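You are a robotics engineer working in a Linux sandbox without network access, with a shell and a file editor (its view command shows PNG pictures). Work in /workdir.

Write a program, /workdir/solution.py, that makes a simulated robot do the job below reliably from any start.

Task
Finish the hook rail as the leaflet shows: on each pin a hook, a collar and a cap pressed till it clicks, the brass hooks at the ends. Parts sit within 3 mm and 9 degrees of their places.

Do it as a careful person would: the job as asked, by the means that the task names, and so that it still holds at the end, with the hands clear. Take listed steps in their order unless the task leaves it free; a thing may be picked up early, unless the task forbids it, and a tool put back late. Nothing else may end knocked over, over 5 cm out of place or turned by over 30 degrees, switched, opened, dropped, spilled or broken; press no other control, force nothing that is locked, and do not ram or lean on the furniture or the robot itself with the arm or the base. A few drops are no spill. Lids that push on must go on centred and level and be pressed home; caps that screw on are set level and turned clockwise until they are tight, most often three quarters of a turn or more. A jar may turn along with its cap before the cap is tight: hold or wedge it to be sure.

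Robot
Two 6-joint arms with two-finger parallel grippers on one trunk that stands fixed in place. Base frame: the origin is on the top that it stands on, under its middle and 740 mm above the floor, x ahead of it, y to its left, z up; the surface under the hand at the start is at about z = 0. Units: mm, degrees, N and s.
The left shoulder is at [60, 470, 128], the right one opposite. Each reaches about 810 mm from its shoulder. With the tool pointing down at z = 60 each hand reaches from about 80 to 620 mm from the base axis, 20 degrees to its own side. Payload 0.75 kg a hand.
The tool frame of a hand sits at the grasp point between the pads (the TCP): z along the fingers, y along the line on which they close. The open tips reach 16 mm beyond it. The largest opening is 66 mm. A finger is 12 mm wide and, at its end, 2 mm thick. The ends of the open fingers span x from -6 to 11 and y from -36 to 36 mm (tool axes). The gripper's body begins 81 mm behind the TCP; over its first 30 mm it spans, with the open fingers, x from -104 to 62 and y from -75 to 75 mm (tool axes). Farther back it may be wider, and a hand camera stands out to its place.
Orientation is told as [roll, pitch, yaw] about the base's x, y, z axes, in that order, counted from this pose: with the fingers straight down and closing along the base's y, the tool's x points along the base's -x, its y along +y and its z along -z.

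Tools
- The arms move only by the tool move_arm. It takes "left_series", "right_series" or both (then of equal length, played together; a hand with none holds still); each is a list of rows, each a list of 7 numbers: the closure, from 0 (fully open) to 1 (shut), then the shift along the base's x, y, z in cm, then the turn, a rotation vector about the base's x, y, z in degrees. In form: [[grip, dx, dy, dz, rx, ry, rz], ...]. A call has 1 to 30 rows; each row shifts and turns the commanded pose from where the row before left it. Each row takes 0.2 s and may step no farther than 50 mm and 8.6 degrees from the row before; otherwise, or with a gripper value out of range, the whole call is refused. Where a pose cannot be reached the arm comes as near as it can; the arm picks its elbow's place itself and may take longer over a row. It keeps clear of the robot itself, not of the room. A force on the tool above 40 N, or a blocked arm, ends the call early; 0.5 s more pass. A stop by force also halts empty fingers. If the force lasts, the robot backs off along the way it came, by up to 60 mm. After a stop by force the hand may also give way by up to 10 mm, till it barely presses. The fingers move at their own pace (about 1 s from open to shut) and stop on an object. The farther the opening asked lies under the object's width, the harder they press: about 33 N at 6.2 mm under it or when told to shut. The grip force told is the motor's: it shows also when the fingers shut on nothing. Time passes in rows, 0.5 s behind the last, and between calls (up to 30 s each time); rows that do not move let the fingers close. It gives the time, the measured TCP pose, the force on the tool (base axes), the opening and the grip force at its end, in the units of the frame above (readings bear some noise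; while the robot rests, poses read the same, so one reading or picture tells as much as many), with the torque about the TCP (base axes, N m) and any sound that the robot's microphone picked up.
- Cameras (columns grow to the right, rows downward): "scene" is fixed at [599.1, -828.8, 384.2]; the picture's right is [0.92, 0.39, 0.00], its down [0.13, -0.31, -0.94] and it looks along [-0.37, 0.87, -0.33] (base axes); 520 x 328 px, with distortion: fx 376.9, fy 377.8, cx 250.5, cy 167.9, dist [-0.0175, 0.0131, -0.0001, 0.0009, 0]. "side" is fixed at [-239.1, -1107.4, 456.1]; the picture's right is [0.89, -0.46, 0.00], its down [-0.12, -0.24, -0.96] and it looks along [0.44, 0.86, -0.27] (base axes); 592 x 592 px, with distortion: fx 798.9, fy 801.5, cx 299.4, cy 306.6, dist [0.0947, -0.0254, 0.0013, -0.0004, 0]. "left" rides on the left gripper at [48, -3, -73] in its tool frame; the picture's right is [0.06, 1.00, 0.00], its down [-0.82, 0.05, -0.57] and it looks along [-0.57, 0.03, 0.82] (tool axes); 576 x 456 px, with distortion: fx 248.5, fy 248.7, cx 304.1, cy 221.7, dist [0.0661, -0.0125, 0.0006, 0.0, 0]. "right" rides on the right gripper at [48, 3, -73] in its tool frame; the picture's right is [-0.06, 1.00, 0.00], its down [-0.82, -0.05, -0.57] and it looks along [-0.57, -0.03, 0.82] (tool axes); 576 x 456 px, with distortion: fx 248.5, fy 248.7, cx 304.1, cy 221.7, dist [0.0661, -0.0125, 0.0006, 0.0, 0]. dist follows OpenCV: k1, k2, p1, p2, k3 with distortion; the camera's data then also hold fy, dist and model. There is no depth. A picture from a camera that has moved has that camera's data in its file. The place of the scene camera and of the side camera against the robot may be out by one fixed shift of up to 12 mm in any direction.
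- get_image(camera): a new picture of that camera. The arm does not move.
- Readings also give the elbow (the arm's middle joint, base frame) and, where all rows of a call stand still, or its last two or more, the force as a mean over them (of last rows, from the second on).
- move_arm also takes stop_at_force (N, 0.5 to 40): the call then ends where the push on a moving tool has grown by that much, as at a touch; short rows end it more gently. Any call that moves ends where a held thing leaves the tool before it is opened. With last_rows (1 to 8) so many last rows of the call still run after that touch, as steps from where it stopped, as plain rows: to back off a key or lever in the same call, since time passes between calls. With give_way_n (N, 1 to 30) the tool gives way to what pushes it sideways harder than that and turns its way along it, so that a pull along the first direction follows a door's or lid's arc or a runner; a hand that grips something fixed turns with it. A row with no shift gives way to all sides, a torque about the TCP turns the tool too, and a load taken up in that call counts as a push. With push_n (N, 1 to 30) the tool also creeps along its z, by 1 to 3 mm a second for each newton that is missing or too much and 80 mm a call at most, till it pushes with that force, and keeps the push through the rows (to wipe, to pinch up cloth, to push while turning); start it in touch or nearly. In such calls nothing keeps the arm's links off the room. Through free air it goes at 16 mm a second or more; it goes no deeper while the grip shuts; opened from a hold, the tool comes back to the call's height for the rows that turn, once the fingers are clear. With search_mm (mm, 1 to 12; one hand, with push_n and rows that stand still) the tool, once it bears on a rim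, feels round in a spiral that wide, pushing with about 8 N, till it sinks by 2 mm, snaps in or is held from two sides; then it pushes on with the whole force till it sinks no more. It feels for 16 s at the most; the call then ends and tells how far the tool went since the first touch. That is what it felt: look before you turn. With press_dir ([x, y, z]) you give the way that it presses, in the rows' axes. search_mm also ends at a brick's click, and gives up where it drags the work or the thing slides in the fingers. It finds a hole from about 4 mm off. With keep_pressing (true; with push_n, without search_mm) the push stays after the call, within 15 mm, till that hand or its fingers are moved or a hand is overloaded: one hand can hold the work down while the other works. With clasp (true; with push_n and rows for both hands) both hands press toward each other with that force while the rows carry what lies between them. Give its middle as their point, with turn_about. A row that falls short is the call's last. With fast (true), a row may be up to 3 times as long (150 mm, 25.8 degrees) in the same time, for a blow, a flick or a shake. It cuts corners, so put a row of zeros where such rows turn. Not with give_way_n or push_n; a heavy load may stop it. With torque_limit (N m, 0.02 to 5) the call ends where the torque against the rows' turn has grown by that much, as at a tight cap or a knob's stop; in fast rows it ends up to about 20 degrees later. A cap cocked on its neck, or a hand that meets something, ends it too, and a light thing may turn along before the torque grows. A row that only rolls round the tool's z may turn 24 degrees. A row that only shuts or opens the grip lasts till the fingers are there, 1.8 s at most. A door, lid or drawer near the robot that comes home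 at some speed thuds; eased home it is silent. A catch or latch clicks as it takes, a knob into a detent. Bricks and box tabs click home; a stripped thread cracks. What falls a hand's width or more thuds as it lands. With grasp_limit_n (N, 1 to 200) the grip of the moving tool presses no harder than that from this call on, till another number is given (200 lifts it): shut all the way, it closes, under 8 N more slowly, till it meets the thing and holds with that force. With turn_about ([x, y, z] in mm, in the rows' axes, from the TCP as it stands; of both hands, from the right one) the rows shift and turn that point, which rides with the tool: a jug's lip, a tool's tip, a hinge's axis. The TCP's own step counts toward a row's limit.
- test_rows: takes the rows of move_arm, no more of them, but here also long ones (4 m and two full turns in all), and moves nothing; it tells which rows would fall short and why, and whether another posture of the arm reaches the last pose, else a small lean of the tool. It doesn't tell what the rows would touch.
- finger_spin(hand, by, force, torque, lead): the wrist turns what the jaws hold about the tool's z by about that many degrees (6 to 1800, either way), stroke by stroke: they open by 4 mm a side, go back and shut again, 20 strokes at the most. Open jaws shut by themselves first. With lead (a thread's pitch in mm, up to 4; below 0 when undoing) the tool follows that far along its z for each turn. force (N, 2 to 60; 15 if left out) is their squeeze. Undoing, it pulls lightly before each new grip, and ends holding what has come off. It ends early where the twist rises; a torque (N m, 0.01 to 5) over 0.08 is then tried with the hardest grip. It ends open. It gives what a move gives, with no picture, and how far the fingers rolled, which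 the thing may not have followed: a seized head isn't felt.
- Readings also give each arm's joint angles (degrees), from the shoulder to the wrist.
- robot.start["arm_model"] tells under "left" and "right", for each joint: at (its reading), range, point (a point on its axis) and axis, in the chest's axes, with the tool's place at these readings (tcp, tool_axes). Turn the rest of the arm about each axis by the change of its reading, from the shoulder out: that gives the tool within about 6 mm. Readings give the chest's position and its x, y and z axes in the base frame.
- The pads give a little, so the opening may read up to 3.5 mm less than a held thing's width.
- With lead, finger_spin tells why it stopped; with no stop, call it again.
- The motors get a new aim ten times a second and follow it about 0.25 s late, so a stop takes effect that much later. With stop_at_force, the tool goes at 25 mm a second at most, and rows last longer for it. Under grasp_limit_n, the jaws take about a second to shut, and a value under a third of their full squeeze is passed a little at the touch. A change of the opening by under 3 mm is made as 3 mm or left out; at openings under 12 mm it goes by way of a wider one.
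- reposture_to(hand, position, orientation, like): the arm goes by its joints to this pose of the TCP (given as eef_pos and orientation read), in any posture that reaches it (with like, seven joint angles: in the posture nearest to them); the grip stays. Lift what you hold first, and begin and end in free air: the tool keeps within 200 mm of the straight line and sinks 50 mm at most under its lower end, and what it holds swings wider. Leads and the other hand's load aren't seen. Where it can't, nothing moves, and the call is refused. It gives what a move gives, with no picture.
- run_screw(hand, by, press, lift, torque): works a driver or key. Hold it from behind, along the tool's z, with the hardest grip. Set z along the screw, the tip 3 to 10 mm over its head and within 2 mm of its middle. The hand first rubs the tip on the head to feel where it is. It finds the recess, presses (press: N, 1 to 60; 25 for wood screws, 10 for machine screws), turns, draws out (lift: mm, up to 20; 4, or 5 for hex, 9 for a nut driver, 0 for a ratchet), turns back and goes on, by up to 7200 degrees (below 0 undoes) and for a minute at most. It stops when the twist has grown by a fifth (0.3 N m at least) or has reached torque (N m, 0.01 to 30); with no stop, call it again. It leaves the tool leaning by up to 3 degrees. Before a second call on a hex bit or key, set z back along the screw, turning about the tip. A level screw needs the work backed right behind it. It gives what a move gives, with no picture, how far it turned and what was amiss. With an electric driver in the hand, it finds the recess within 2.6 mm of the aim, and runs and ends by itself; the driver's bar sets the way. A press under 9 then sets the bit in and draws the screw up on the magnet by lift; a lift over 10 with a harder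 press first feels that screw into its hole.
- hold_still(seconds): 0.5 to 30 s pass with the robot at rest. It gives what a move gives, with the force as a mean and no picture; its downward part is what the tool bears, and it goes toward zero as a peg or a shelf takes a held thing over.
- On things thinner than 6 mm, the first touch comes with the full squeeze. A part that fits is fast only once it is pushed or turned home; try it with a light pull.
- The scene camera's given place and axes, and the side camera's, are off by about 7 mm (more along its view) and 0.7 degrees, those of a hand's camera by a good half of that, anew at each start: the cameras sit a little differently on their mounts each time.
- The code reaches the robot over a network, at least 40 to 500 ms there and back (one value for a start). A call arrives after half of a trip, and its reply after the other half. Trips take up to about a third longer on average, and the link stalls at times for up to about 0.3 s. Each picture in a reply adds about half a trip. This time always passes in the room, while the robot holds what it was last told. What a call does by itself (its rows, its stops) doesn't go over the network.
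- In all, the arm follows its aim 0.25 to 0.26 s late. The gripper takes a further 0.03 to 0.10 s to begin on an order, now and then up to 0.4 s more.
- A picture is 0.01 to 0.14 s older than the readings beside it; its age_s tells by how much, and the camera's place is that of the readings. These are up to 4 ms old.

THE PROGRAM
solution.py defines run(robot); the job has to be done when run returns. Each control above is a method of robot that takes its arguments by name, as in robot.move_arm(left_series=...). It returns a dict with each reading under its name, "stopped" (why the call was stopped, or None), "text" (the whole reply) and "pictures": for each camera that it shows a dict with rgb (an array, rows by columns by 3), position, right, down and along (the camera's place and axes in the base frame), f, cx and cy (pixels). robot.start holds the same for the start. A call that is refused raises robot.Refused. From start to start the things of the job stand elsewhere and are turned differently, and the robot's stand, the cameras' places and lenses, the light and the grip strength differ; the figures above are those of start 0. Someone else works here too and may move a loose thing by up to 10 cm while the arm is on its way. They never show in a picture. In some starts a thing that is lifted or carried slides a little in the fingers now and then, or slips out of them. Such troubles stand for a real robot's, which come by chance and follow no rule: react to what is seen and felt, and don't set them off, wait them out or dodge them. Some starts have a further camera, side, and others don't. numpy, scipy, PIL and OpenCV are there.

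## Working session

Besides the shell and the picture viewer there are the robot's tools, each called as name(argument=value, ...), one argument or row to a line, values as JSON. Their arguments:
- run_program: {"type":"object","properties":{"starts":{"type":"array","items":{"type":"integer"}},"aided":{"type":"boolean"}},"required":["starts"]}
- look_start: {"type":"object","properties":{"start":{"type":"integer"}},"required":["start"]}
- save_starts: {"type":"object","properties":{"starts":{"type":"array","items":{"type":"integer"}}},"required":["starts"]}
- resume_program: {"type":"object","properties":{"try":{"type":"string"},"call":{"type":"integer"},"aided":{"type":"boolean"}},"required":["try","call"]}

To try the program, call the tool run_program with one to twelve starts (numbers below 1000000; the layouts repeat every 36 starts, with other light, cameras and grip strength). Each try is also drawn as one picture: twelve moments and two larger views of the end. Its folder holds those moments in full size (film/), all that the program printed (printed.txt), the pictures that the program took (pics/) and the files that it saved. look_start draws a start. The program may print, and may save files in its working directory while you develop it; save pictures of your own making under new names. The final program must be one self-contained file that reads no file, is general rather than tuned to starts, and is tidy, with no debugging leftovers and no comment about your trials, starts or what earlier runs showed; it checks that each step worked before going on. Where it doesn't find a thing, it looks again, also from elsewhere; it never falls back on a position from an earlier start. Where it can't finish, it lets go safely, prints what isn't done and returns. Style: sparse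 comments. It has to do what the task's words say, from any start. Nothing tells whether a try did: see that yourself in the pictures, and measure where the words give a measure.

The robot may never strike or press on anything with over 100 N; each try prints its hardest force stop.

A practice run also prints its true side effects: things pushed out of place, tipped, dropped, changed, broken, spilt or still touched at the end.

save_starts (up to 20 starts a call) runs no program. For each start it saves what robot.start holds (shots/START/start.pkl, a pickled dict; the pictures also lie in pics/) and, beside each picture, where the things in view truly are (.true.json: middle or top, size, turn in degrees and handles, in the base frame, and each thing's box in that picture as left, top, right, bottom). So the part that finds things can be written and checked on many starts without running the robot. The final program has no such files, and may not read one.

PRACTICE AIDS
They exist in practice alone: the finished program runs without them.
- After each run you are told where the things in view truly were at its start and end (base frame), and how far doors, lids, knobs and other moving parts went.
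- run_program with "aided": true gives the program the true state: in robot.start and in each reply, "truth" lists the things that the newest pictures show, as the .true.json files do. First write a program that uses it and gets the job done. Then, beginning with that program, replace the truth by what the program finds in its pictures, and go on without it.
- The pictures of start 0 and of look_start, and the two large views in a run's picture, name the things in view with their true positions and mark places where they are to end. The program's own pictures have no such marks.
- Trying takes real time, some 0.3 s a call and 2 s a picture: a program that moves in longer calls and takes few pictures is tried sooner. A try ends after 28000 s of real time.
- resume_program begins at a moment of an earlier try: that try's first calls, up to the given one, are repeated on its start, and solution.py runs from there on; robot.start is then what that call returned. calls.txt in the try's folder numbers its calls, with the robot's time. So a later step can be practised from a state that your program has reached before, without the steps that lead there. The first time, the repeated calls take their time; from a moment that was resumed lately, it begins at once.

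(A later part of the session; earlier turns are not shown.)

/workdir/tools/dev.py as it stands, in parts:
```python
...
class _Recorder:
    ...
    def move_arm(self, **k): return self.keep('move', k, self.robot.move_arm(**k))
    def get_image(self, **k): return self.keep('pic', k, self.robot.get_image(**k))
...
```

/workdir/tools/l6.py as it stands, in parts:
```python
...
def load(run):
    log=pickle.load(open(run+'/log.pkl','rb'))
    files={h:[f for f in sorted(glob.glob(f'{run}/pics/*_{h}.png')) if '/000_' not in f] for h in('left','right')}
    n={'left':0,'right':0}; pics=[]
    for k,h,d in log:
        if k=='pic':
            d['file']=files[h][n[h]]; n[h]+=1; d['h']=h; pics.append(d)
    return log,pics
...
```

run_program(
  starts=[1012,1013,1014,1015,1016,1017,1018,1019,1020,1021,1022,1023],
)

```text
start 1012: the program ran to its end; ended at 1333 s after 567 calls; force stops 0; side effects: none; picture: runs/024_start1012/film.png
truly, at the start (base frame, mm): tall brass hook middle [309.0, 360.0, 47.0], turned -90.0 degrees; metal collar middle [479.0, -230.0, 23.0], turned 20.0 degrees; short steel hook middle [476.0, 352.0, 38.0], turned -150.0 degrees; metal collar middle [426.0, -305.0, 23.0], turned 140.0 degrees; short steel hook middle [415.0, 321.0, 38.0], turned -126.0 degrees; metal collar middle [465.0, -370.0, 23.0], turned -90.0 degrees; short steel hook middle [408.0, 267.0, 38.0], turned 164.0 degrees; metal collar middle [389.0, -264.0, 23.0], turned -30.0 degrees; tall brass hook middle [309.0, 290.0, 47.0], turned -90.0 degrees; metal collar middle [410.0, -340.0, 23.0], turned -90.0 degrees; cream dome cap middle [321.0, -205.0, 26.0], turned 83.0 degrees; cream dome cap middle [305.0, -282.0, 26.0], turned -172.0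 degrees; cream dome cap middle [305.0, -373.0, 26.0], turned 93.0 degrees; cream dome cap middle [207.0, -186.0, 26.0], turned -93.0 degrees; cream dome cap middle [280.0, -340.0, 26.0], turned -90.0 degrees; pinned red rail middle [365.0, 10.0, 36.0], turned -90.0 degrees
truly, at the end (base frame, mm): tall brass hook middle [362.0, -151.0, 64.0], turned -90.0 degrees; metal collar middle [379.0, -71.0, 42.0], turned 45.0 degrees; short steel hook middle [362.0, -71.0, 55.0], turned -90.0 degrees; metal collar middle [378.0, 10.0, 42.0], turned 54.0 degrees; short steel hook middle [363.0, 10.0, 55.0], turned -90.0 degrees; metal collar middle [378.0, 171.0, 42.0], turned 170.0 degrees; short steel hook middle [363.0, 90.0, 55.0], turned -90.0 degrees; metal collar middle [379.0, -151.0, 42.0], turned 8.0 degrees; tall brass hook middle [363.0, 171.0, 64.0], turned -90.0 degrees; metal collar middle [378.0, 90.0, 42.0], turned 178.0 degrees; cream dome cap middle [379.0, -151.0, 55.0], turned -120.0 degrees; cream dome cap middle [378.0, 10.0, 55.0], turned 86.0 degrees; cream dome cap middle [378.0, 171.0, 55.0], turned 0.0 degrees; cream dome cap middle [379.0, -71.0, 55.0], turned -105.0 degrees; cream dome cap middle [378.0, 90.0, 55.0], turned 166.0 degrees; green cloth middle [343.0, -612.0, 19.0], its own corners [[441.0, -693.0, 1.0], [351.0, -553.0, 4.0], [385.0, -521.0, 18.0], [211.0, -714.0, 1.0]], 31% lying open
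The hook rail is finished.

start 1013: the program ran to its end; ended at 1287 s after 571 calls; force stops 0; side effects: none; picture: runs/024_start1013/film.png
truly, at the start (base frame, mm): tall brass hook middle [309.0, 360.0, 47.0], turned -90.0 degrees; metal collar middle [534.0, -256.0, 5.0], turned -141.0 degrees; short steel hook middle [489.0, 412.0, 38.0], turned -24.0 degrees; metal collar middle [439.0, -316.0, 23.0], turned 111.0 degrees; short steel hook middle [482.0, 347.0, 38.0], turned -113.0 degrees; metal collar middle [465.0, -370.0, 23.0], turned -90.0 degrees; short steel hook middle [535.0, 285.0, 28.0], turned -91.0 degrees; metal collar middle [410.0, -235.0, 23.0], turned -11.0 degrees; tall brass hook middle [309.0, 290.0, 47.0], turned -90.0 degrees; metal collar middle [419.0, -411.0, 23.0], turned -17.0 degrees; cream dome cap middle [372.0, -258.0, 26.0], turned 169.0 degrees; cream dome cap middle [301.0, -279.0, 26.0], turned 76.0 degrees; cream dome cap middle [383.0, -344.0, 26.0], turned 28.0 degrees; cream dome cap middle [272.0, -202.0, 26.0], turned -2.0 degrees; cream dome cap middle [282.0, -372.0, 26.0], turned -143.0 degrees; pinned red rail middle [365.0, 10.0, 36.0], turned -90.0 degrees
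truly, at the end (base frame, mm): tall brass hook middle [361.0, -151.0, 64.0], turned -90.0 degrees; metal collar middle [378.0, 11.0, 42.0], turned 112.0 degrees; short steel hook middle [362.0, 10.0, 55.0], turned -90.0 degrees; metal collar middle [377.0, -151.0, 42.0], turned 126.0 degrees; short steel hook middle [361.0, 91.0, 55.0], turned -90.0 degrees; metal collar middle [378.0, 91.0, 42.0], turned -180.0 degrees; short steel hook middle [362.0, -70.0, 55.0], turned -90.0 degrees; metal collar middle [377.0, -70.0, 42.0], turned 31.0 degrees; tall brass hook middle [362.0, 171.0, 64.0], turned -90.0 degrees; metal collar middle [378.0, 171.0, 42.0], turned -85.0 degrees; cream dome cap middle [377.0, -151.0, 55.0], turned -27.0 degrees; cream dome cap middle [378.0, 10.0, 55.0], turned -28.0 degrees; cream dome cap middle [378.0, 91.0, 55.0], turned -54.0 degrees; cream dome cap middle [377.0, -70.0, 55.0], turned -4.0 degrees; cream dome cap middle [378.0, 171.0, 55.0], turned 122.0 degrees; green cloth middle [343.0, -612.0, 19.0], its own corners [[441.0, -693.0, 1.0], [351.0, -553.0, 4.0], [385.0, -521.0, 18.0], [211.0, -714.0, 1.0]], 31% lying open
Setback with the collar for pin 1: the fingers did not close on the part
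The hook rail is finished.

start 1014: the program ran to its end; ended at 1404 s after 588 calls; force stops 0; side effects: none; picture: runs/024_start1014/film.png
truly, at the start (base frame, mm): tall brass hook middle [309.0, 410.0, 47.0], turned -90.0 degrees; metal collar middle [494.0, -172.0, 23.0], turned -26.0 degrees; short steel hook middle [484.0, 440.0, 38.0], turned 100.0 degrees; metal collar middle [540.0, -248.0, 5.0], turned -73.0 degrees; short steel hook middle [450.0, 365.0, 38.0], turned -136.0 degrees; metal collar middle [489.0, -328.0, 23.0], turned 147.0 degrees; short steel hook middle [568.0, 295.0, 6.0], turned 163.0 degrees; metal collar middle [431.0, -242.0, 23.0], turned 134.0 degrees; tall brass hook middle [309.0, 340.0, 47.0], turned -90.0 degrees; metal collar middle [434.0, -386.0, 7.0], turned -177.0 degrees; cream dome cap middle [374.0, -205.0, 26.0], turned 4.0 degrees; cream dome cap middle [358.0, -292.0, 26.0], turned 44.0 degrees; cream dome cap middle [334.0, -350.0, 26.0], turned -134.0 degrees; cream dome cap middle [287.0, -195.0, 26.0], turned -175.0 degrees; cream dome cap middle [280.0, -290.0, 26.0], turned -90.0 degrees; pinned red rail middle [365.0, 60.0, 36.0], turned -90.0 degrees
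truly, at the end (base frame, mm): tall brass hook middle [362.0, -100.0, 64.0], turned -90.0 degrees; metal collar middle [378.0, -100.0, 42.0], turned -20.0 degrees; short steel hook middle [362.0, 60.0, 55.0], turned -89.0 degrees; metal collar middle [378.0, -20.0, 42.0], turned -50.0 degrees; short steel hook middle [363.0, 141.0, 55.0], turned -90.0 degrees; metal collar middle [378.0, 61.0, 42.0], turned 54.0 degrees; short steel hook middle [362.0, -19.0, 55.0], turned -91.0 degrees; metal collar middle [377.0, 142.0, 42.0], turned 8.0 degrees; tall brass hook middle [363.0, 222.0, 64.0], turned -90.0 degrees; metal collar middle [378.0, 222.0, 42.0], turned 109.0 degrees; cream dome cap middle [377.0, -100.0, 55.0], turned 166.0 degrees; cream dome cap middle [377.0, 61.0, 55.0], turned -55.0 degrees; cream dome cap middle [377.0, 222.0, 55.0], turned 132.0 degrees; cream dome cap middle [377.0, -20.0, 55.0], turned -172.0 degrees; cream dome cap middle [377.0, 141.0, 55.0], turned 163.0 degrees; green cloth middle [343.0, -562.0, 19.0], its own corners [[441.0, -643.0, 1.0], [351.0, -503.0, 4.0], [385.0, -471.0, 18.0], [211.0, -664.0, 1.0]], 31% lying open
Setback with the steel hook for pin 3: the fingers did not close on the part
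Setback with the collar for pin 2: the part is not where it was
The hook rail is finished.

start 1015: the program ran to its end; ended at 1288 s after 586 calls; force stops 0; side effects: none; picture: runs/024_start1015/film.png
truly, at the start (base frame, mm): tall brass hook middle [309.0, 410.0, 47.0], turned -90.0 degrees; metal collar middle [490.0, -176.0, 23.0], turned -40.0 degrees; short steel hook middle [398.0, 494.0, 38.0], turned -21.0 degrees; metal collar middle [478.0, -232.0, 23.0], turned 54.0 degrees; short steel hook middle [504.0, 394.0, 38.0], turned -109.0 degrees; metal collar middle [502.0, -316.0, 23.0], turned -62.0 degrees; short steel hook middle [506.0, 352.0, 38.0], turned 99.0 degrees; metal collar middle [434.0, -217.0, 23.0], turned 75.0 degrees; tall brass hook middle [309.0, 340.0, 47.0], turned -90.0 degrees; metal collar middle [432.0, -351.0, 23.0], turned -144.0 degrees; cream dome cap middle [334.0, -185.0, 26.0], turned 31.0 degrees; cream dome cap middle [367.0, -236.0, 26.0], turned -6.0 degrees; cream dome cap middle [322.0, -372.0, 26.0], turned -149.0 degrees; cream dome cap middle [279.0, -162.0, 26.0], turned -15.0 degrees; cream dome cap middle [280.0, -290.0, 26.0], turned -90.0 degrees; pinned red rail middle [365.0, 60.0, 36.0], turned -90.0 degrees
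truly, at the end (base frame, mm): tall brass hook middle [362.0, -100.0, 64.0], turned -91.0 degrees; metal collar middle [379.0, -19.0, 42.0], turned -21.0 degrees; short steel hook middle [362.0, -20.0, 55.0], turned -90.0 degrees; metal collar middle [379.0, 222.0, 42.0], turned -69.0 degrees; short steel hook middle [363.0, 61.0, 55.0], turned -90.0 degrees; metal collar middle [378.0, 61.0, 42.0], turned -141.0 degrees; short steel hook middle [362.0, 142.0, 55.0], turned -90.0 degrees; metal collar middle [378.0, -100.0, 42.0], turned 128.0 degrees; tall brass hook middle [362.0, 222.0, 64.0], turned -90.0 degrees; metal collar middle [379.0, 141.0, 42.0], turned 126.0 degrees; cream dome cap middle [379.0, -100.0, 55.0], turned -157.0 degrees; cream dome cap middle [379.0, 61.0, 55.0], turned -111.0 degrees; cream dome cap middle [378.0, 222.0, 55.0], turned 112.0 degrees; cream dome cap middle [379.0, -20.0, 55.0], turned 66.0 degrees; cream dome cap middle [379.0, 141.0, 55.0], turned 165.0 degrees; green cloth middle [343.0, -562.0, 19.0], its own corners [[441.0, -643.0, 1.0], [351.0, -503.0, 4.0], [385.0, -471.0, 18.0], [211.0, -664.0, 1.0]], 31% lying open
Setback with the collar for pin 3: the part is not where it was
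The hook rail is finished.

start 1016: the program ran to its end; ended at 1486 s after 645 calls; force stops 0; side effects: none; picture: runs/024_start1016/film.png
truly, at the start (base frame, mm): tall brass hook middle [309.0, 510.0, 47.0], turned -90.0 degrees; metal collar middle [495.0, -65.0, 23.0], turned 180.0 degrees; short steel hook middle [408.0, 582.0, 38.0], turned -72.0 degrees; metal collar middle [499.0, -182.0, 23.0], turned -146.0 degrees; short steel hook middle [486.0, 523.0, 38.0], turned 2.0 degrees; metal collar middle [470.0, -254.0, 23.0], turned 56.0 degrees; short steel hook middle [504.0, 442.0, 38.0], turned 98.0 degrees; metal collar middle [435.0, -132.0, 23.0], turned 78.0 degrees; tall brass hook middle [309.0, 440.0, 47.0], turned -90.0 degrees; metal collar middle [414.0, -168.0, 23.0], turned 77.0 degrees; cream dome cap middle [369.0, -89.0, 26.0], turned -94.0 degrees; cream dome cap middle [334.0, -126.0, 26.0], turned 124.0 degrees; cream dome cap middle [367.0, -254.0, 26.0], turned -118.0 degrees; cream dome cap middle [208.0, -100.0, 26.0], turned 6.0 degrees; cream dome cap middle [244.0, -271.0, 26.0], turned -92.0 degrees; pinned red rail middle [365.0, 160.0, 36.0], turned -90.0 degrees
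truly, at the end (base frame, mm): tall brass hook middle [361.0, 322.0, 64.0], turned -90.0 degrees; metal collar middle [377.0, 0.0, 42.0], turned 67.0 degrees; short steel hook middle [360.0, 80.0, 55.0], turned -90.0 degrees; metal collar middle [377.0, 242.0, 42.0], turned 115.0 degrees; short steel hook middle [362.0, 161.0, 55.0], turned -90.0 degrees; metal collar middle [377.0, 322.0, 42.0], turned -39.0 degrees; short steel hook middle [360.0, 241.0, 55.0], turned -90.0 degrees; metal collar middle [377.0, 80.0, 42.0], turned -47.0 degrees; tall brass hook middle [362.0, 0.0, 64.0], turned -90.0 degrees; metal collar middle [377.0, 161.0, 42.0], turned -20.0 degrees; cream dome cap middle [377.0, 0.0, 55.0], turned 149.0 degrees; cream dome cap middle [377.0, 80.0, 55.0], turned 3.0 degrees; cream dome cap middle [377.0, 241.0, 55.0], turned 129.0 degrees; cream dome cap middle [377.0, 161.0, 55.0], turned -129.0 degrees; cream dome cap middle [377.0, 322.0, 55.0], turned 148.0 degrees; green cloth middle [343.0, -462.0, 19.0], its own corners [[441.0, -543.0, 1.0], [351.0, -403.0, 4.0], [385.0, -371.0, 18.0], [211.0, -564.0, 1.0]], 31% lying open
The hook rail is finished.

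start 1017: the program ran to its end; ended at 1434 s after 619 calls; force stops 0; side effects: trap cover was pushed out of place; picture: runs/024_start1017/film.png
truly, at the start (base frame, mm): tall brass hook middle [309.0, 460.0, 47.0], turned -90.0 degrees; metal collar middle [495.0, -175.0, 23.0], turned -163.0 degrees; short steel hook middle [499.0, 476.0, 38.0], turned -106.0 degrees; metal collar middle [483.0, -215.0, 23.0], turned -74.0 degrees; short steel hook middle [395.0, 434.0, 38.0], turned 54.0 degrees; metal collar middle [521.0, -339.0, 7.0], turned -87.0 degrees; short steel hook middle [452.0, 340.0, 38.0], turned 167.0 degrees; metal collar middle [401.0, -206.0, 23.0], turned -87.0 degrees; tall brass hook middle [309.0, 390.0, 47.0], turned -90.0 degrees; metal collar middle [450.0, -321.0, 23.0], turned -35.0 degrees; cream dome cap middle [384.0, -149.0, 26.0], turned -135.0 degrees; cream dome cap middle [334.0, -237.0, 26.0], turned -52.0 degrees; cream dome cap middle [335.0, -363.0, 8.0], turned -35.0 degrees; cream dome cap middle [279.0, -214.0, 26.0], turned -179.0 degrees; cream dome cap middle [280.0, -387.0, 8.0], turned 179.0 degrees; pinned red rail middle [365.0, 110.0, 36.0], turned -90.0 degrees
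truly, at the end (base frame, mm): tall brass hook middle [361.0, -52.0, 64.0], turned -90.0 degrees; metal collar middle [378.0, 29.0, 42.0], turned 87.0 degrees; short steel hook middle [362.0, 29.0, 55.0], turned -91.0 degrees; metal collar middle [378.0, 109.0, 42.0], turned 176.0 degrees; short steel hook middle [363.0, 109.0, 55.0], turned -90.0 degrees; metal collar middle [379.0, 271.0, 42.0], turned 116.0 degrees; short steel hook middle [363.0, 189.0, 55.0], turned -90.0 degrees; metal collar middle [378.0, -52.0, 42.0], turned 68.0 degrees; tall brass hook middle [363.0, 270.0, 64.0], turned -90.0 degrees; metal collar middle [379.0, 190.0, 42.0], turned -134.0 degrees; cream dome cap middle [378.0, -52.0, 55.0], turned 30.0 degrees; cream dome cap middle [378.0, 109.0, 55.0], turned -165.0 degrees; cream dome cap middle [379.0, 190.0, 55.0], turned 107.0 degrees; cream dome cap middle [378.0, 29.0, 55.0], turned 61.0 degrees; cream dome cap middle [379.0, 270.0, 55.0], turned 106.0 degrees; green cloth middle [305.0, -382.0, 18.0], its own corners [[306.0, -594.0, 1.0], [399.0, -346.0, 4.0], [384.0, -184.0, 19.0], [179.0, -430.0, 2.0]], 50% lying open
The hook rail is finished.

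start 1018: the program ran to its end; ended at 1458 s after 582 calls; force stops 0; side effects: none; picture: runs/024_start1018/film.png
truly, at the start (base frame, mm): tall brass hook middle [309.0, 410.0, 47.0], turned -90.0 degrees; metal collar middle [446.0, -166.0, 23.0], turned -1.0 degrees; short steel hook middle [432.0, 532.0, 6.0], turned -62.0 degrees; metal collar middle [449.0, -299.0, 23.0], turned -118.0 degrees; short steel hook middle [472.0, 372.0, 38.0], turned -71.0 degrees; metal collar middle [483.0, -326.0, 23.0], turned 86.0 degrees; short steel hook middle [415.0, 321.0, 38.0], turned 112.0 degrees; metal collar middle [410.0, -230.0, 23.0], turned -90.0 degrees; tall brass hook middle [309.0, 340.0, 47.0], turned -90.0 degrees; metal collar middle [429.0, -341.0, 23.0], turned -56.0 degrees; cream dome cap middle [318.0, -181.0, 26.0], turned 103.0 degrees; cream dome cap middle [377.0, -279.0, 26.0], turned -83.0 degrees; cream dome cap middle [367.0, -365.0, 26.0], turned 79.0 degrees; cream dome cap middle [280.0, -230.0, 26.0], turned -90.0 degrees; cream dome cap middle [289.0, -372.0, 26.0], turned -174.0 degrees; pinned red rail middle [365.0, 60.0, 36.0], turned -90.0 degrees
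truly, at the end (base frame, mm): tall brass hook middle [361.0, -102.0, 64.0], turned -90.0 degrees; metal collar middle [378.0, -101.0, 42.0], turned 2.0 degrees; short steel hook middle [362.0, -21.0, 55.0], turned -90.0 degrees; metal collar middle [378.0, 60.0, 42.0], turned 160.0 degrees; short steel hook middle [361.0, 60.0, 55.0], turned -90.0 degrees; metal collar middle [377.0, 141.0, 42.0], turned -6.0 degrees; short steel hook middle [361.0, 141.0, 55.0], turned -90.0 degrees; metal collar middle [378.0, -21.0, 42.0], turned -51.0 degrees; tall brass hook middle [361.0, 221.0, 64.0], turned -90.0 degrees; metal collar middle [377.0, 221.0, 42.0], turned -158.0 degrees; cream dome cap middle [378.0, -101.0, 55.0], turned -92.0 degrees; cream dome cap middle [378.0, 60.0, 55.0], turned 175.0 degrees; cream dome cap middle [377.0, 140.0, 55.0], turned -22.0 degrees; cream dome cap middle [378.0, -21.0, 55.0], turned 77.0 degrees; cream dome cap middle [377.0, 221.0, 55.0], turned 82.0 degrees; green cloth middle [342.0, -562.0, 19.0], its own corners [[440.0, -643.0, 1.0], [351.0, -503.0, 4.0], [385.0, -471.0, 18.0], [210.0, -664.0, 1.0]], 31% lying open
The hook rail is finished.

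start 1019: the program ran to its end; ended at 1196 s after 561 calls; force stops 0; side effects: none; picture: runs/024_start1019/film.png
truly, at the start (base frame, mm): tall brass hook middle [309.0, 410.0, 47.0], turned -90.0 degrees; metal collar middle [472.0, -181.0, 23.0], turned 5.0 degrees; short steel hook middle [386.0, 469.0, 38.0], turned 31.0 degrees; metal collar middle [445.0, -292.0, 23.0], turned 178.0 degrees; short steel hook middle [472.0, 368.0, 38.0], turned 120.0 degrees; metal collar middle [481.0, -346.0, 23.0], turned 37.0 degrees; short steel hook middle [399.0, 339.0, 38.0], turned 145.0 degrees; metal collar middle [384.0, -260.0, 23.0], turned -172.0 degrees; tall brass hook middle [309.0, 340.0, 47.0], turned -90.0 degrees; metal collar middle [391.0, -318.0, 23.0], turned -64.0 degrees; cream dome cap middle [356.0, -173.0, 26.0], turned 83.0 degrees; cream dome cap middle [315.0, -232.0, 26.0], turned 18.0 degrees; cream dome cap middle [345.0, -358.0, 26.0], turned 16.0 degrees; cream dome cap middle [296.0, -170.0, 26.0], turned -154.0 degrees; cream dome cap middle [296.0, -306.0, 26.0], turned -160.0 degrees; pinned red rail middle [365.0, 60.0, 36.0], turned -90.0 degrees
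truly, at the end (base frame, mm): tall brass hook middle [360.0, -102.0, 64.0], turned -89.0 degrees; metal collar middle [377.0, -101.0, 42.0], turned 9.0 degrees; short steel hook middle [361.0, -21.0, 55.0], turned -90.0 degrees; metal collar middle [377.0, 60.0, 42.0], turned 77.0 degrees; short steel hook middle [361.0, 60.0, 55.0], turned -90.0 degrees; metal collar middle [378.0, 221.0, 42.0], turned -67.0 degrees; short steel hook middle [362.0, 141.0, 55.0], turned -90.0 degrees; metal collar middle [377.0, -20.0, 42.0], turned -160.0 degrees; tall brass hook middle [362.0, 221.0, 64.0], turned -90.0 degrees; metal collar middle [378.0, 140.0, 42.0], turned -169.0 degrees; cream dome cap middle [377.0, -101.0, 55.0], turned -171.0 degrees; cream dome cap middle [378.0, 60.0, 55.0], turned -88.0 degrees; cream dome cap middle [378.0, 221.0, 55.0], turned -67.0 degrees; cream dome cap middle [378.0, -21.0, 55.0], turned -158.0 degrees; cream dome cap middle [378.0, 140.0, 55.0], turned 97.0 degrees; green cloth middle [343.0, -562.0, 19.0], its own corners [[441.0, -643.0, 1.0], [351.0, -503.0, 4.0], [385.0, -471.0, 18.0], [211.0, -664.0, 1.0]], 31% lying open
Setback with the collar for pin 5: the part is not where it was
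The hook rail is finished.

start 1020: the program ran to its end; ended at 1531 s after 595 calls; force stops 0; side effects: none; picture: runs/024_start1020/film.png
truly, at the start (base frame, mm): tall brass hook middle [309.0, 410.0, 47.0], turned -90.0 degrees; metal collar middle [465.0, -200.0, 23.0], turned -90.0 degrees; short steel hook middle [499.0, 435.0, 38.0], turned -65.0 degrees; metal collar middle [498.0, -239.0, 23.0], turned -55.0 degrees; short steel hook middle [424.0, 413.0, 38.0], turned 108.0 degrees; metal collar middle [445.0, -343.0, 23.0], turned 1.0 degrees; short steel hook middle [543.0, 308.0, 6.0], turned -96.0 degrees; metal collar middle [412.0, -262.0, 23.0], turned 145.0 degrees; tall brass hook middle [309.0, 340.0, 47.0], turned -90.0 degrees; metal collar middle [411.0, -315.0, 23.0], turned 75.0 degrees; cream dome cap middle [309.0, -156.0, 26.0], turned -12.0 degrees; cream dome cap middle [309.0, -258.0, 26.0], turned -17.0 degrees; cream dome cap middle [341.0, -308.0, 26.0], turned 99.0 degrees; cream dome cap middle [245.0, -122.0, 26.0], turned 92.0 degrees; cream dome cap middle [280.0, -290.0, 26.0], turned -90.0 degrees; pinned red rail middle [365.0, 60.0, 36.0], turned -90.0 degrees
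truly, at the end (base frame, mm): tall brass hook middle [363.0, -100.0, 64.0], turned -90.0 degrees; metal collar middle [378.0, -100.0, 42.0], turned -79.0 degrees; short steel hook middle [364.0, -20.0, 55.0], turned -90.0 degrees; metal collar middle [379.0, 61.0, 42.0], turned -157.0 degrees; short steel hook middle [364.0, 61.0, 55.0], turned -89.0 degrees; metal collar middle [379.0, 222.0, 42.0], turned -79.0 degrees; short steel hook middle [363.0, 142.0, 55.0], turned -90.0 degrees; metal collar middle [378.0, -20.0, 42.0], turned 159.0 degrees; tall brass hook middle [364.0, 222.0, 64.0], turned -90.0 degrees; metal collar middle [379.0, 142.0, 42.0], turned -22.0 degrees; cream dome cap middle [378.0, -100.0, 55.0], turned 123.0 degrees; cream dome cap middle [379.0, 61.0, 55.0], turned -126.0 degrees; cream dome cap middle [379.0, 222.0, 55.0], turned -11.0 degrees; cream dome cap middle [378.0, -20.0, 55.0], turned 74.0 degrees; cream dome cap middle [379.0, 141.0, 55.0], turned 146.0 degrees; green cloth middle [343.0, -562.0, 19.0], its own corners [[441.0, -643.0, 1.0], [351.0, -503.0, 4.0], [385.0, -471.0, 18.0], [211.0, -664.0, 1.0]], 31% lying open
The hook rail is finished.

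start 1021: the program ran to its end; ended at 1336 s after 564 calls; force stops 0; side effects: none; picture: runs/024_start1021/film.png
truly, at the start (base frame, mm): tall brass hook middle [309.0, 310.0, 47.0], turned -90.0 degrees; metal collar middle [458.0, -263.0, 23.0], turned -11.0 degrees; short steel hook middle [510.0, 384.0, 38.0], turned 62.0 degrees; metal collar middle [481.0, -333.0, 23.0], turned 8.0 degrees; short steel hook middle [432.0, 280.0, 38.0], turned -90.0 degrees; metal collar middle [445.0, -380.0, 23.0], turned 81.0 degrees; short steel hook middle [499.0, 255.0, 38.0], turned 106.0 degrees; metal collar middle [427.0, -308.0, 23.0], turned -109.0 degrees; tall brass hook middle [309.0, 240.0, 47.0], turned -90.0 degrees; metal collar middle [410.0, -390.0, 23.0], turned -90.0 degrees; cream dome cap middle [302.0, -181.0, 26.0], turned 70.0 degrees; cream dome cap middle [380.0, -324.0, 26.0], turned -90.0 degrees; cream dome cap middle [344.0, -387.0, 26.0], turned 103.0 degrees; cream dome cap middle [250.0, -293.0, 26.0], turned -117.0 degrees; cream dome cap middle [280.0, -390.0, 26.0], turned -90.0 degrees; pinned red rail middle [365.0, -40.0, 36.0], turned -90.0 degrees
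truly, at the end (base frame, mm): tall brass hook middle [363.0, -201.0, 64.0], turned -89.0 degrees; metal collar middle [378.0, -200.0, 42.0], turned 22.0 degrees; short steel hook middle [362.0, -120.0, 55.0], turned -91.0 degrees; metal collar middle [378.0, -39.0, 42.0], turned 23.0 degrees; short steel hook middle [362.0, -39.0, 55.0], turned -90.0 degrees; metal collar middle [377.0, 41.0, 42.0], turned -2.0 degrees; short steel hook middle [362.0, 42.0, 55.0], turned -90.0 degrees; metal collar middle [377.0, -120.0, 42.0], turned -88.0 degrees; tall brass hook middle [362.0, 121.0, 64.0], turned -90.0 degrees; metal collar middle [377.0, 121.0, 42.0], turned -180.0 degrees; cream dome cap middle [377.0, -200.0, 55.0], turned -110.0 degrees; cream dome cap middle [377.0, -120.0, 55.0], turned -73.0 degrees; cream dome cap middle [377.0, 41.0, 55.0], turned 25.0 degrees; cream dome cap middle [377.0, -39.0, 55.0], turned -115.0 degrees; cream dome cap middle [377.0, 122.0, 55.0], turned 171.0 degrees; green cloth middle [342.0, -662.0, 19.0], its own corners [[440.0, -743.0, 1.0], [351.0, -603.0, 4.0], [385.0, -571.0, 18.0], [210.0, -764.0, 1.0]], 31% lying open
Setback with the cap for pin 5: the part is not where it was
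The hook rail is finished.

start 1022: the program ran to its end; ended at 1486 s after 582 calls; force stops 0; side effects: none; picture: runs/024_start1022/film.png
truly, at the start (base frame, mm): tall brass hook middle [309.0, 310.0, 47.0], turned -90.0 degrees; metal collar middle [430.0, -273.0, 23.0], turned -118.0 degrees; short steel hook middle [403.0, 350.0, 38.0], turned 97.0 degrees; metal collar middle [474.0, -332.0, 23.0], turned -10.0 degrees; short steel hook middle [554.0, 263.0, 6.0], turned 134.0 degrees; metal collar middle [447.0, -400.0, 23.0], turned -67.0 degrees; short steel hook middle [387.0, 182.0, 38.0], turned 65.0 degrees; metal collar middle [384.0, -318.0, 23.0], turned 167.0 degrees; tall brass hook middle [309.0, 240.0, 47.0], turned -90.0 degrees; metal collar middle [408.0, -433.0, 23.0], turned 145.0 degrees; cream dome cap middle [335.0, -300.0, 26.0], turned -90.0 degrees; cream dome cap middle [335.0, -360.0, 26.0], turned -90.0 degrees; cream dome cap middle [365.0, -381.0, 26.0], turned -162.0 degrees; cream dome cap middle [298.0, -315.0, 26.0], turned 18.0 degrees; cream dome cap middle [289.0, -447.0, 26.0], turned 117.0 degrees; pinned red rail middle [365.0, -40.0, 36.0], turned -90.0 degrees
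truly, at the end (base frame, mm): tall brass hook middle [361.0, -201.0, 64.0], turned -90.0 degrees; metal collar middle [377.0, -201.0, 42.0], turned -111.0 degrees; short steel hook middle [361.0, -121.0, 55.0], turned -89.0 degrees; metal collar middle [377.0, -40.0, 42.0], turned 11.0 degrees; short steel hook middle [361.0, -40.0, 55.0], turned -90.0 degrees; metal collar middle [378.0, 121.0, 42.0], turned -10.0 degrees; short steel hook middle [363.0, 40.0, 55.0], turned -90.0 degrees; metal collar middle [377.0, -121.0, 42.0], turned -180.0 degrees; tall brass hook middle [362.0, 121.0, 64.0], turned -90.0 degrees; metal collar middle [378.0, 40.0, 42.0], turned 65.0 degrees; cream dome cap middle [377.0, -201.0, 55.0], turned 51.0 degrees; cream dome cap middle [378.0, -40.0, 55.0], turned -82.0 degrees; cream dome cap middle [378.0, 40.0, 55.0], turned 118.0 degrees; cream dome cap middle [378.0, -121.0, 55.0], turned 96.0 degrees; cream dome cap middle [378.0, 121.0, 55.0], turned 45.0 degrees; green cloth middle [343.0, -662.0, 19.0], its own corners [[441.0, -743.0, 1.0], [351.0, -603.0, 4.0], [385.0, -571.0, 18.0], [211.0, -764.0, 1.0]], 31% lying open
Setback with the collar for pin 4: the part is not where it was
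The hook rail is finished.

start 1023: the program ran to its end; ended at 1431 s after 566 calls; force stops 0; side effects: none; picture: runs/024_start1023/film.png
truly, at the start (base frame, mm): tall brass hook middle [309.0, 410.0, 47.0], turned -90.0 degrees; metal collar middle [430.0, -179.0, 23.0], turned 13.0 degrees; short steel hook middle [491.0, 484.0, 38.0], turned -150.0 degrees; metal collar middle [473.0, -228.0, 23.0], turned 129.0 degrees; short steel hook middle [508.0, 360.0, 38.0], turned -160.0 degrees; metal collar middle [465.0, -320.0, 23.0], turned -90.0 degrees; short steel hook middle [410.0, 301.0, 38.0], turned 22.0 degrees; metal collar middle [410.0, -230.0, 23.0], turned -90.0 degrees; tall brass hook middle [309.0, 340.0, 47.0], turned -90.0 degrees; metal collar middle [410.0, -290.0, 23.0], turned -90.0 degrees; cream dome cap middle [373.0, -163.0, 26.0], turned -40.0 degrees; cream dome cap middle [379.0, -233.0, 26.0], turned -62.0 degrees; cream dome cap middle [371.0, -290.0, 26.0], turned -171.0 degrees; cream dome cap middle [235.0, -187.0, 26.0], turned -2.0 degrees; cream dome cap middle [277.0, -352.0, 26.0], turned 139.0 degrees; pinned red rail middle [365.0, 60.0, 36.0], turned -90.0 degrees
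truly, at the end (base frame, mm): tall brass hook middle [363.0, -100.0, 64.0], turned -90.0 degrees; metal collar middle [377.0, -101.0, 42.0], turned 39.0 degrees; short steel hook middle [361.0, -20.0, 55.0], turned -89.0 degrees; metal collar middle [377.0, 60.0, 42.0], turned 22.0 degrees; short steel hook middle [361.0, 60.0, 55.0], turned -90.0 degrees; metal collar middle [377.0, 221.0, 42.0], turned -172.0 degrees; short steel hook middle [362.0, 142.0, 55.0], turned -90.0 degrees; metal collar middle [378.0, -20.0, 42.0], turned -68.0 degrees; tall brass hook middle [361.0, 222.0, 64.0], turned -90.0 degrees; metal collar middle [377.0, 141.0, 42.0], turned 173.0 degrees; cream dome cap middle [377.0, -100.0, 55.0], turned 53.0 degrees; cream dome cap middle [377.0, -20.0, 55.0], turned -47.0 degrees; cream dome cap middle [377.0, 141.0, 55.0], turned 91.0 degrees; cream dome cap middle [377.0, 61.0, 55.0], turned -134.0 degrees; cream dome cap middle [377.0, 222.0, 55.0], turned 41.0 degrees; green cloth middle [342.0, -562.0, 19.0], its own corners [[440.0, -643.0, 1.0], [351.0, -503.0, 4.0], [385.0, -471.0, 18.0], [210.0, -664.0, 1.0]], 31% lying open
The hook rail is finished.
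```

View /workdir/runs/024_start1017/film.png

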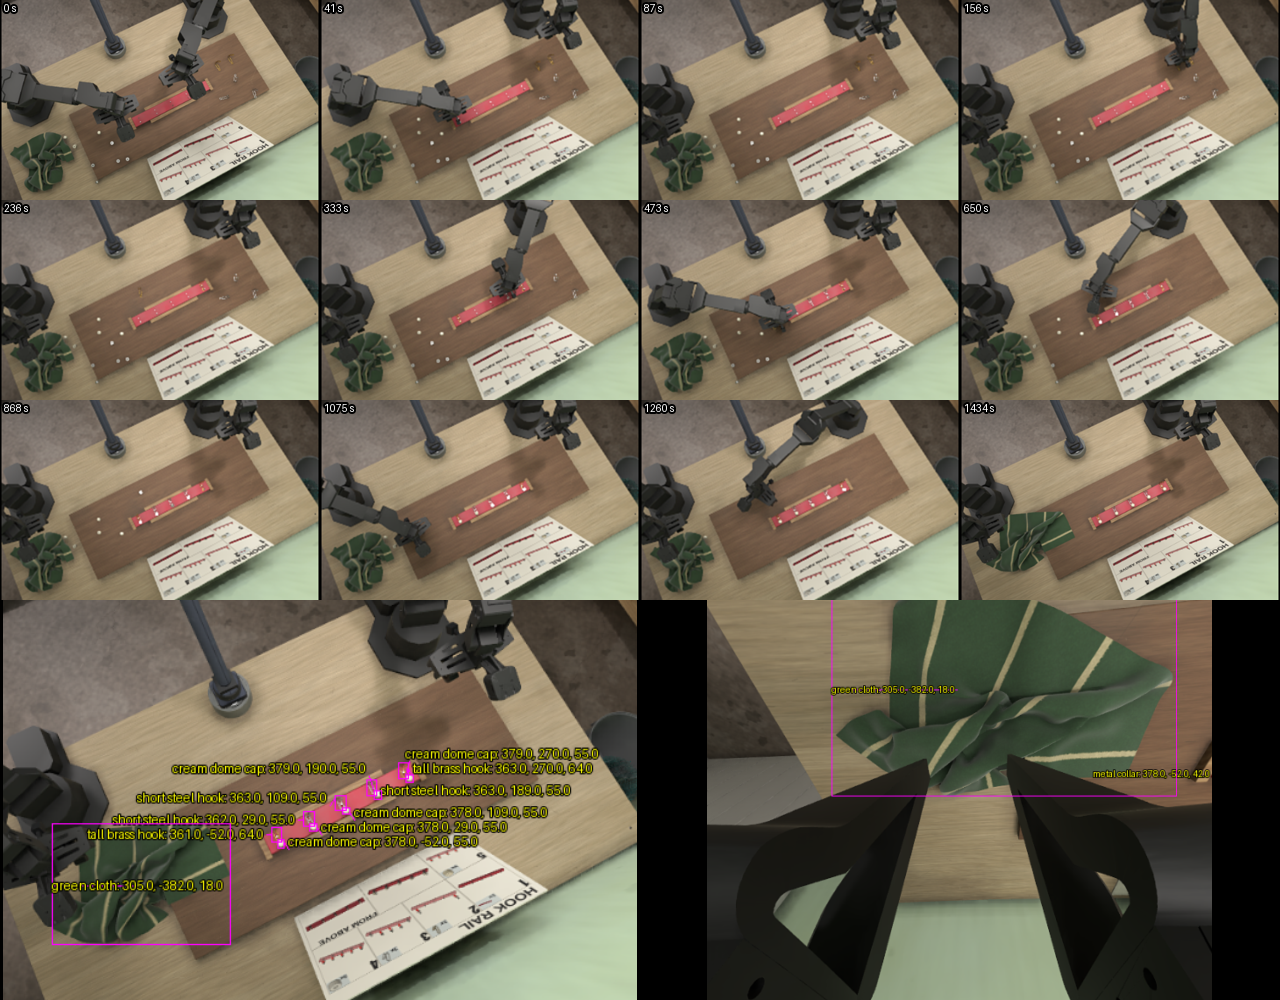

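```bash
cd /workdir; python - <<'E'
import glob,json
for f in sorted(glob.glob('runs/024_start1017/pics/*.json'))[-32:]:
    c=json.load(open(f)); print(f.split('/')[-1][:-5],[round(v) for v in c['position']],end='; ')
E
```

```text
469_right [324, -217, 130]; 475_right [301, -6, 159]; 486_left [219, 42, 172]; 488_left [225, 41, 129]; 498_left [424, 32, 183]; 511_left [424, 30, 169]; 515_right [288, -252, 168]; 517_right [291, -248, 132]; 525_right [219, -39, 161]; 535_left [221, 40, 168]; 537_left [226, 42, 130]; 545_left [422, 109, 181]; 557_left [426, 107, 170]; 561_right [288, -363, 156]; 563_right [329, -316, 135]; 565_right [283, -314, 91]; 574_right [254, -34, 174]; 583_left [219, -9, 174]; 585_left [282, 7, 150]; 587_left [225, -15, 140]; 599_left [173, -67, 87]; 607_left [234, -35, 169]; 609_left [233, -33, 127]; 618_left [424, 188, 182]; 632_left [422, 188, 169]; 636_right [232, -387, 151]; 638_right [249, -356, 113]; 644_right [213, -28, 158]; 653_left [220, 40, 169]; 655_left [223, 42, 130]; 666_left [424, 270, 180]; 675_left [425, 270, 166]; 
```

```bash
cd /workdir; python - <<'E'
import cv2,numpy as np
T=[cv2.imread(f'runs/024_start1017/pics/{n}_right.png')[:340] for n in (561,636,638,644)]
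cv2.imwrite('/tmp/m.png',np.vstack([np.hstack(T[:2]),np.hstack(T[2:])]))
E
```

```text
(no output)
```

View /tmp/m.png

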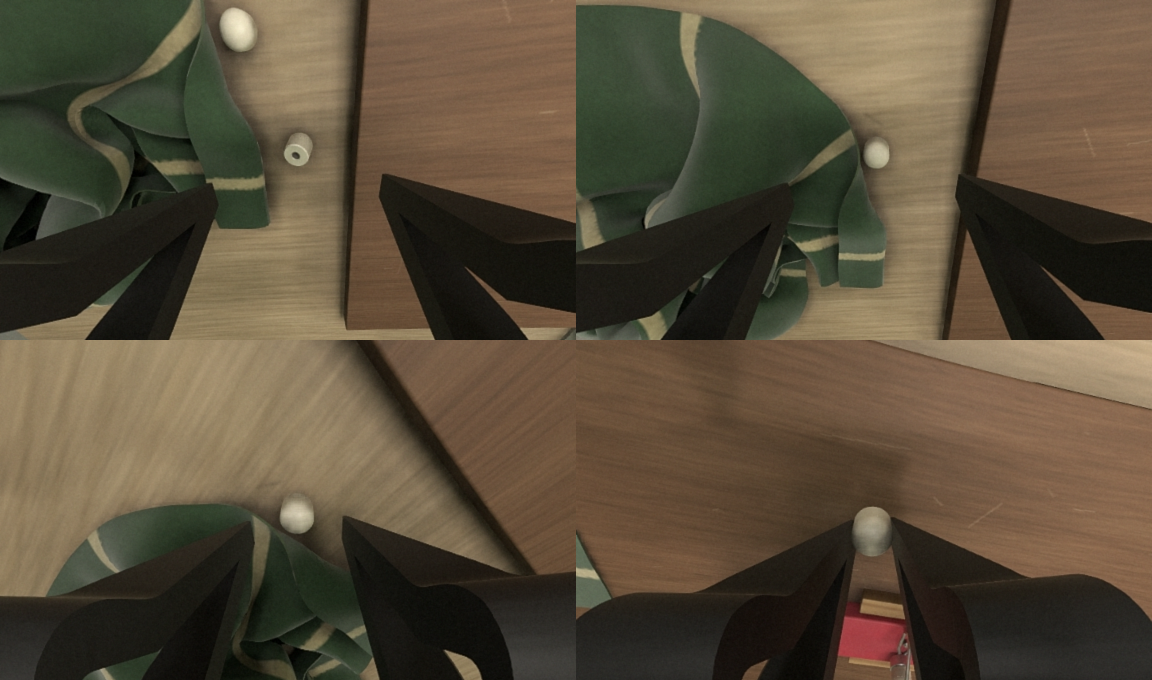

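```bash
cd /workdir; cp solution.py tools/solution_v24.py; awk '$2>1345 && $2<1385' runs/024_start1017/calls.txt | tr '\n' ';'; cat > solution.py <<'E'
def run(robot):
    s = robot.start
    print(s["right_finger_gap"], s["right_grip_force"], s["right_eef_pos"], s["right_orientation"])
    robot.get_image(camera="right")
    for k in range(2):
        r = robot.move_arm(right_series=[[1, 0, 0, 0.7, 0, 0, 0]] * 3)
        print(r["right_finger_gap"])
        robot.get_image(camera="right")
E
grep -h "shut" runs/01[45]_start*/trace.txt | awk '$NF==15{print $(NF-1)}' | sort -n | uniq -c | awk '{printf "%s:%s ",$2,$1}'
```

```text
577 1345.1 s move_arm;578 1348.4 s move_arm;579 1348.5 s get_image;580 1354.1 s move_arm;581 1354.2 s get_image;582 1356.2 s move_arm;583 1357.9 s move_arm;584 1359.3 s move_arm;585 1361.1 s move_arm;586 1366.2 s move_arm;587 1366.3 s get_image;588 1369.8 s move_arm;589 1372.0 s move_arm;590 1373.8 s move_arm;591 1375.1 s move_arm;592 1376.5 s move_arm;593 1378.7 s move_arm;594 1383.4 s move_arm;12.90:12 13.00:22 13.10:4 13.20:17 13.30:17 13.40:9 13.50:23 13.60:32 13.70:35 13.80:60 13.90:61 14.00:66 14.10:21 14.20:4 14.30:1 
```

resume_program(
  try="024_start1017",
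  call=584,
)

```text
start 1017: the program ran to its end; ended at 1362 s after 5 calls; force stops 0; side effects: hr cap4 is still touched; trap cover is still touched; picture: runs/025_start1017/film.png
truly, at the start (base frame, mm): tall brass hook middle [309.0, 460.0, 47.0], turned -90.0 degrees; metal collar middle [495.0, -175.0, 23.0], turned -163.0 degrees; short steel hook middle [499.0, 476.0, 38.0], turned -106.0 degrees; metal collar middle [483.0, -215.0, 23.0], turned -74.0 degrees; short steel hook middle [395.0, 434.0, 38.0], turned 54.0 degrees; metal collar middle [521.0, -339.0, 7.0], turned -87.0 degrees; short steel hook middle [452.0, 340.0, 38.0], turned 167.0 degrees; metal collar middle [401.0, -206.0, 23.0], turned -87.0 degrees; tall brass hook middle [309.0, 390.0, 47.0], turned -90.0 degrees; metal collar middle [450.0, -321.0, 23.0], turned -35.0 degrees; cream dome cap middle [384.0, -149.0, 26.0], turned -135.0 degrees; cream dome cap middle [334.0, -237.0, 26.0], turned -52.0 degrees; cream dome cap middle [335.0, -363.0, 8.0], turned -35.0 degrees; cream dome cap middle [279.0, -214.0, 26.0], turned -179.0 degrees; cream dome cap middle [280.0, -387.0, 8.0], turned 179.0 degrees; pinned red rail middle [365.0, 110.0, 36.0], turned -90.0 degrees
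truly, at the end (base frame, mm): tall brass hook middle [361.0, -52.0, 64.0], turned -90.0 degrees; metal collar middle [378.0, 29.0, 42.0], turned 87.0 degrees; short steel hook middle [361.0, 29.0, 55.0], turned -91.0 degrees; metal collar middle [378.0, 109.0, 42.0], turned 177.0 degrees; short steel hook middle [362.0, 109.0, 55.0], turned -90.0 degrees; metal collar middle [378.0, 271.0, 42.0], turned 116.0 degrees; short steel hook middle [362.0, 189.0, 55.0], turned -90.0 degrees; metal collar middle [378.0, -52.0, 42.0], turned 68.0 degrees; tall brass hook middle [361.0, 270.0, 64.0], turned -90.0 degrees; metal collar middle [378.0, 190.0, 42.0], turned -134.0 degrees; cream dome cap middle [378.0, -52.0, 55.0], turned 30.0 degrees; cream dome cap middle [378.0, 109.0, 55.0], turned -165.0 degrees; cream dome cap middle [378.0, 190.0, 55.0], turned 108.0 degrees; cream dome cap middle [378.0, 29.0, 55.0], turned 61.0 degrees; cream dome cap middle [276.0, -387.0, 46.0], turned -167.0 degrees; green cloth middle [343.0, -510.0, 20.0], its own corners [[441.0, -593.0, 1.0], [351.0, -453.0, 4.0], [382.0, -421.0, 15.0], [209.0, -611.0, 1.0]], 31% lying open
14.1 32.6 [283.6, -390.1, 17.7] [-0.6, 0.6, -34.5]
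13.9
13.9
```

```bash
cd /workdir; cp tools/solution_v24.py solution.py; python - <<'E'
import cv2,numpy as np,glob
fs=sorted(glob.glob('runs/025_start1017/pics/*right.png'))[-3:]; print(fs)
T=[cv2.resize(cv2.imread(f)[90:280,190:410],None,fx=2,fy=2,interpolation=cv2.INTER_CUBIC) for f in fs]
cv2.imwrite('/tmp/m.png',np.hstack(T))
E
```

```text
['runs/025_start1017/pics/643_right.png', 'runs/025_start1017/pics/645_right.png', 'runs/025_start1017/pics/647_right.png']
```

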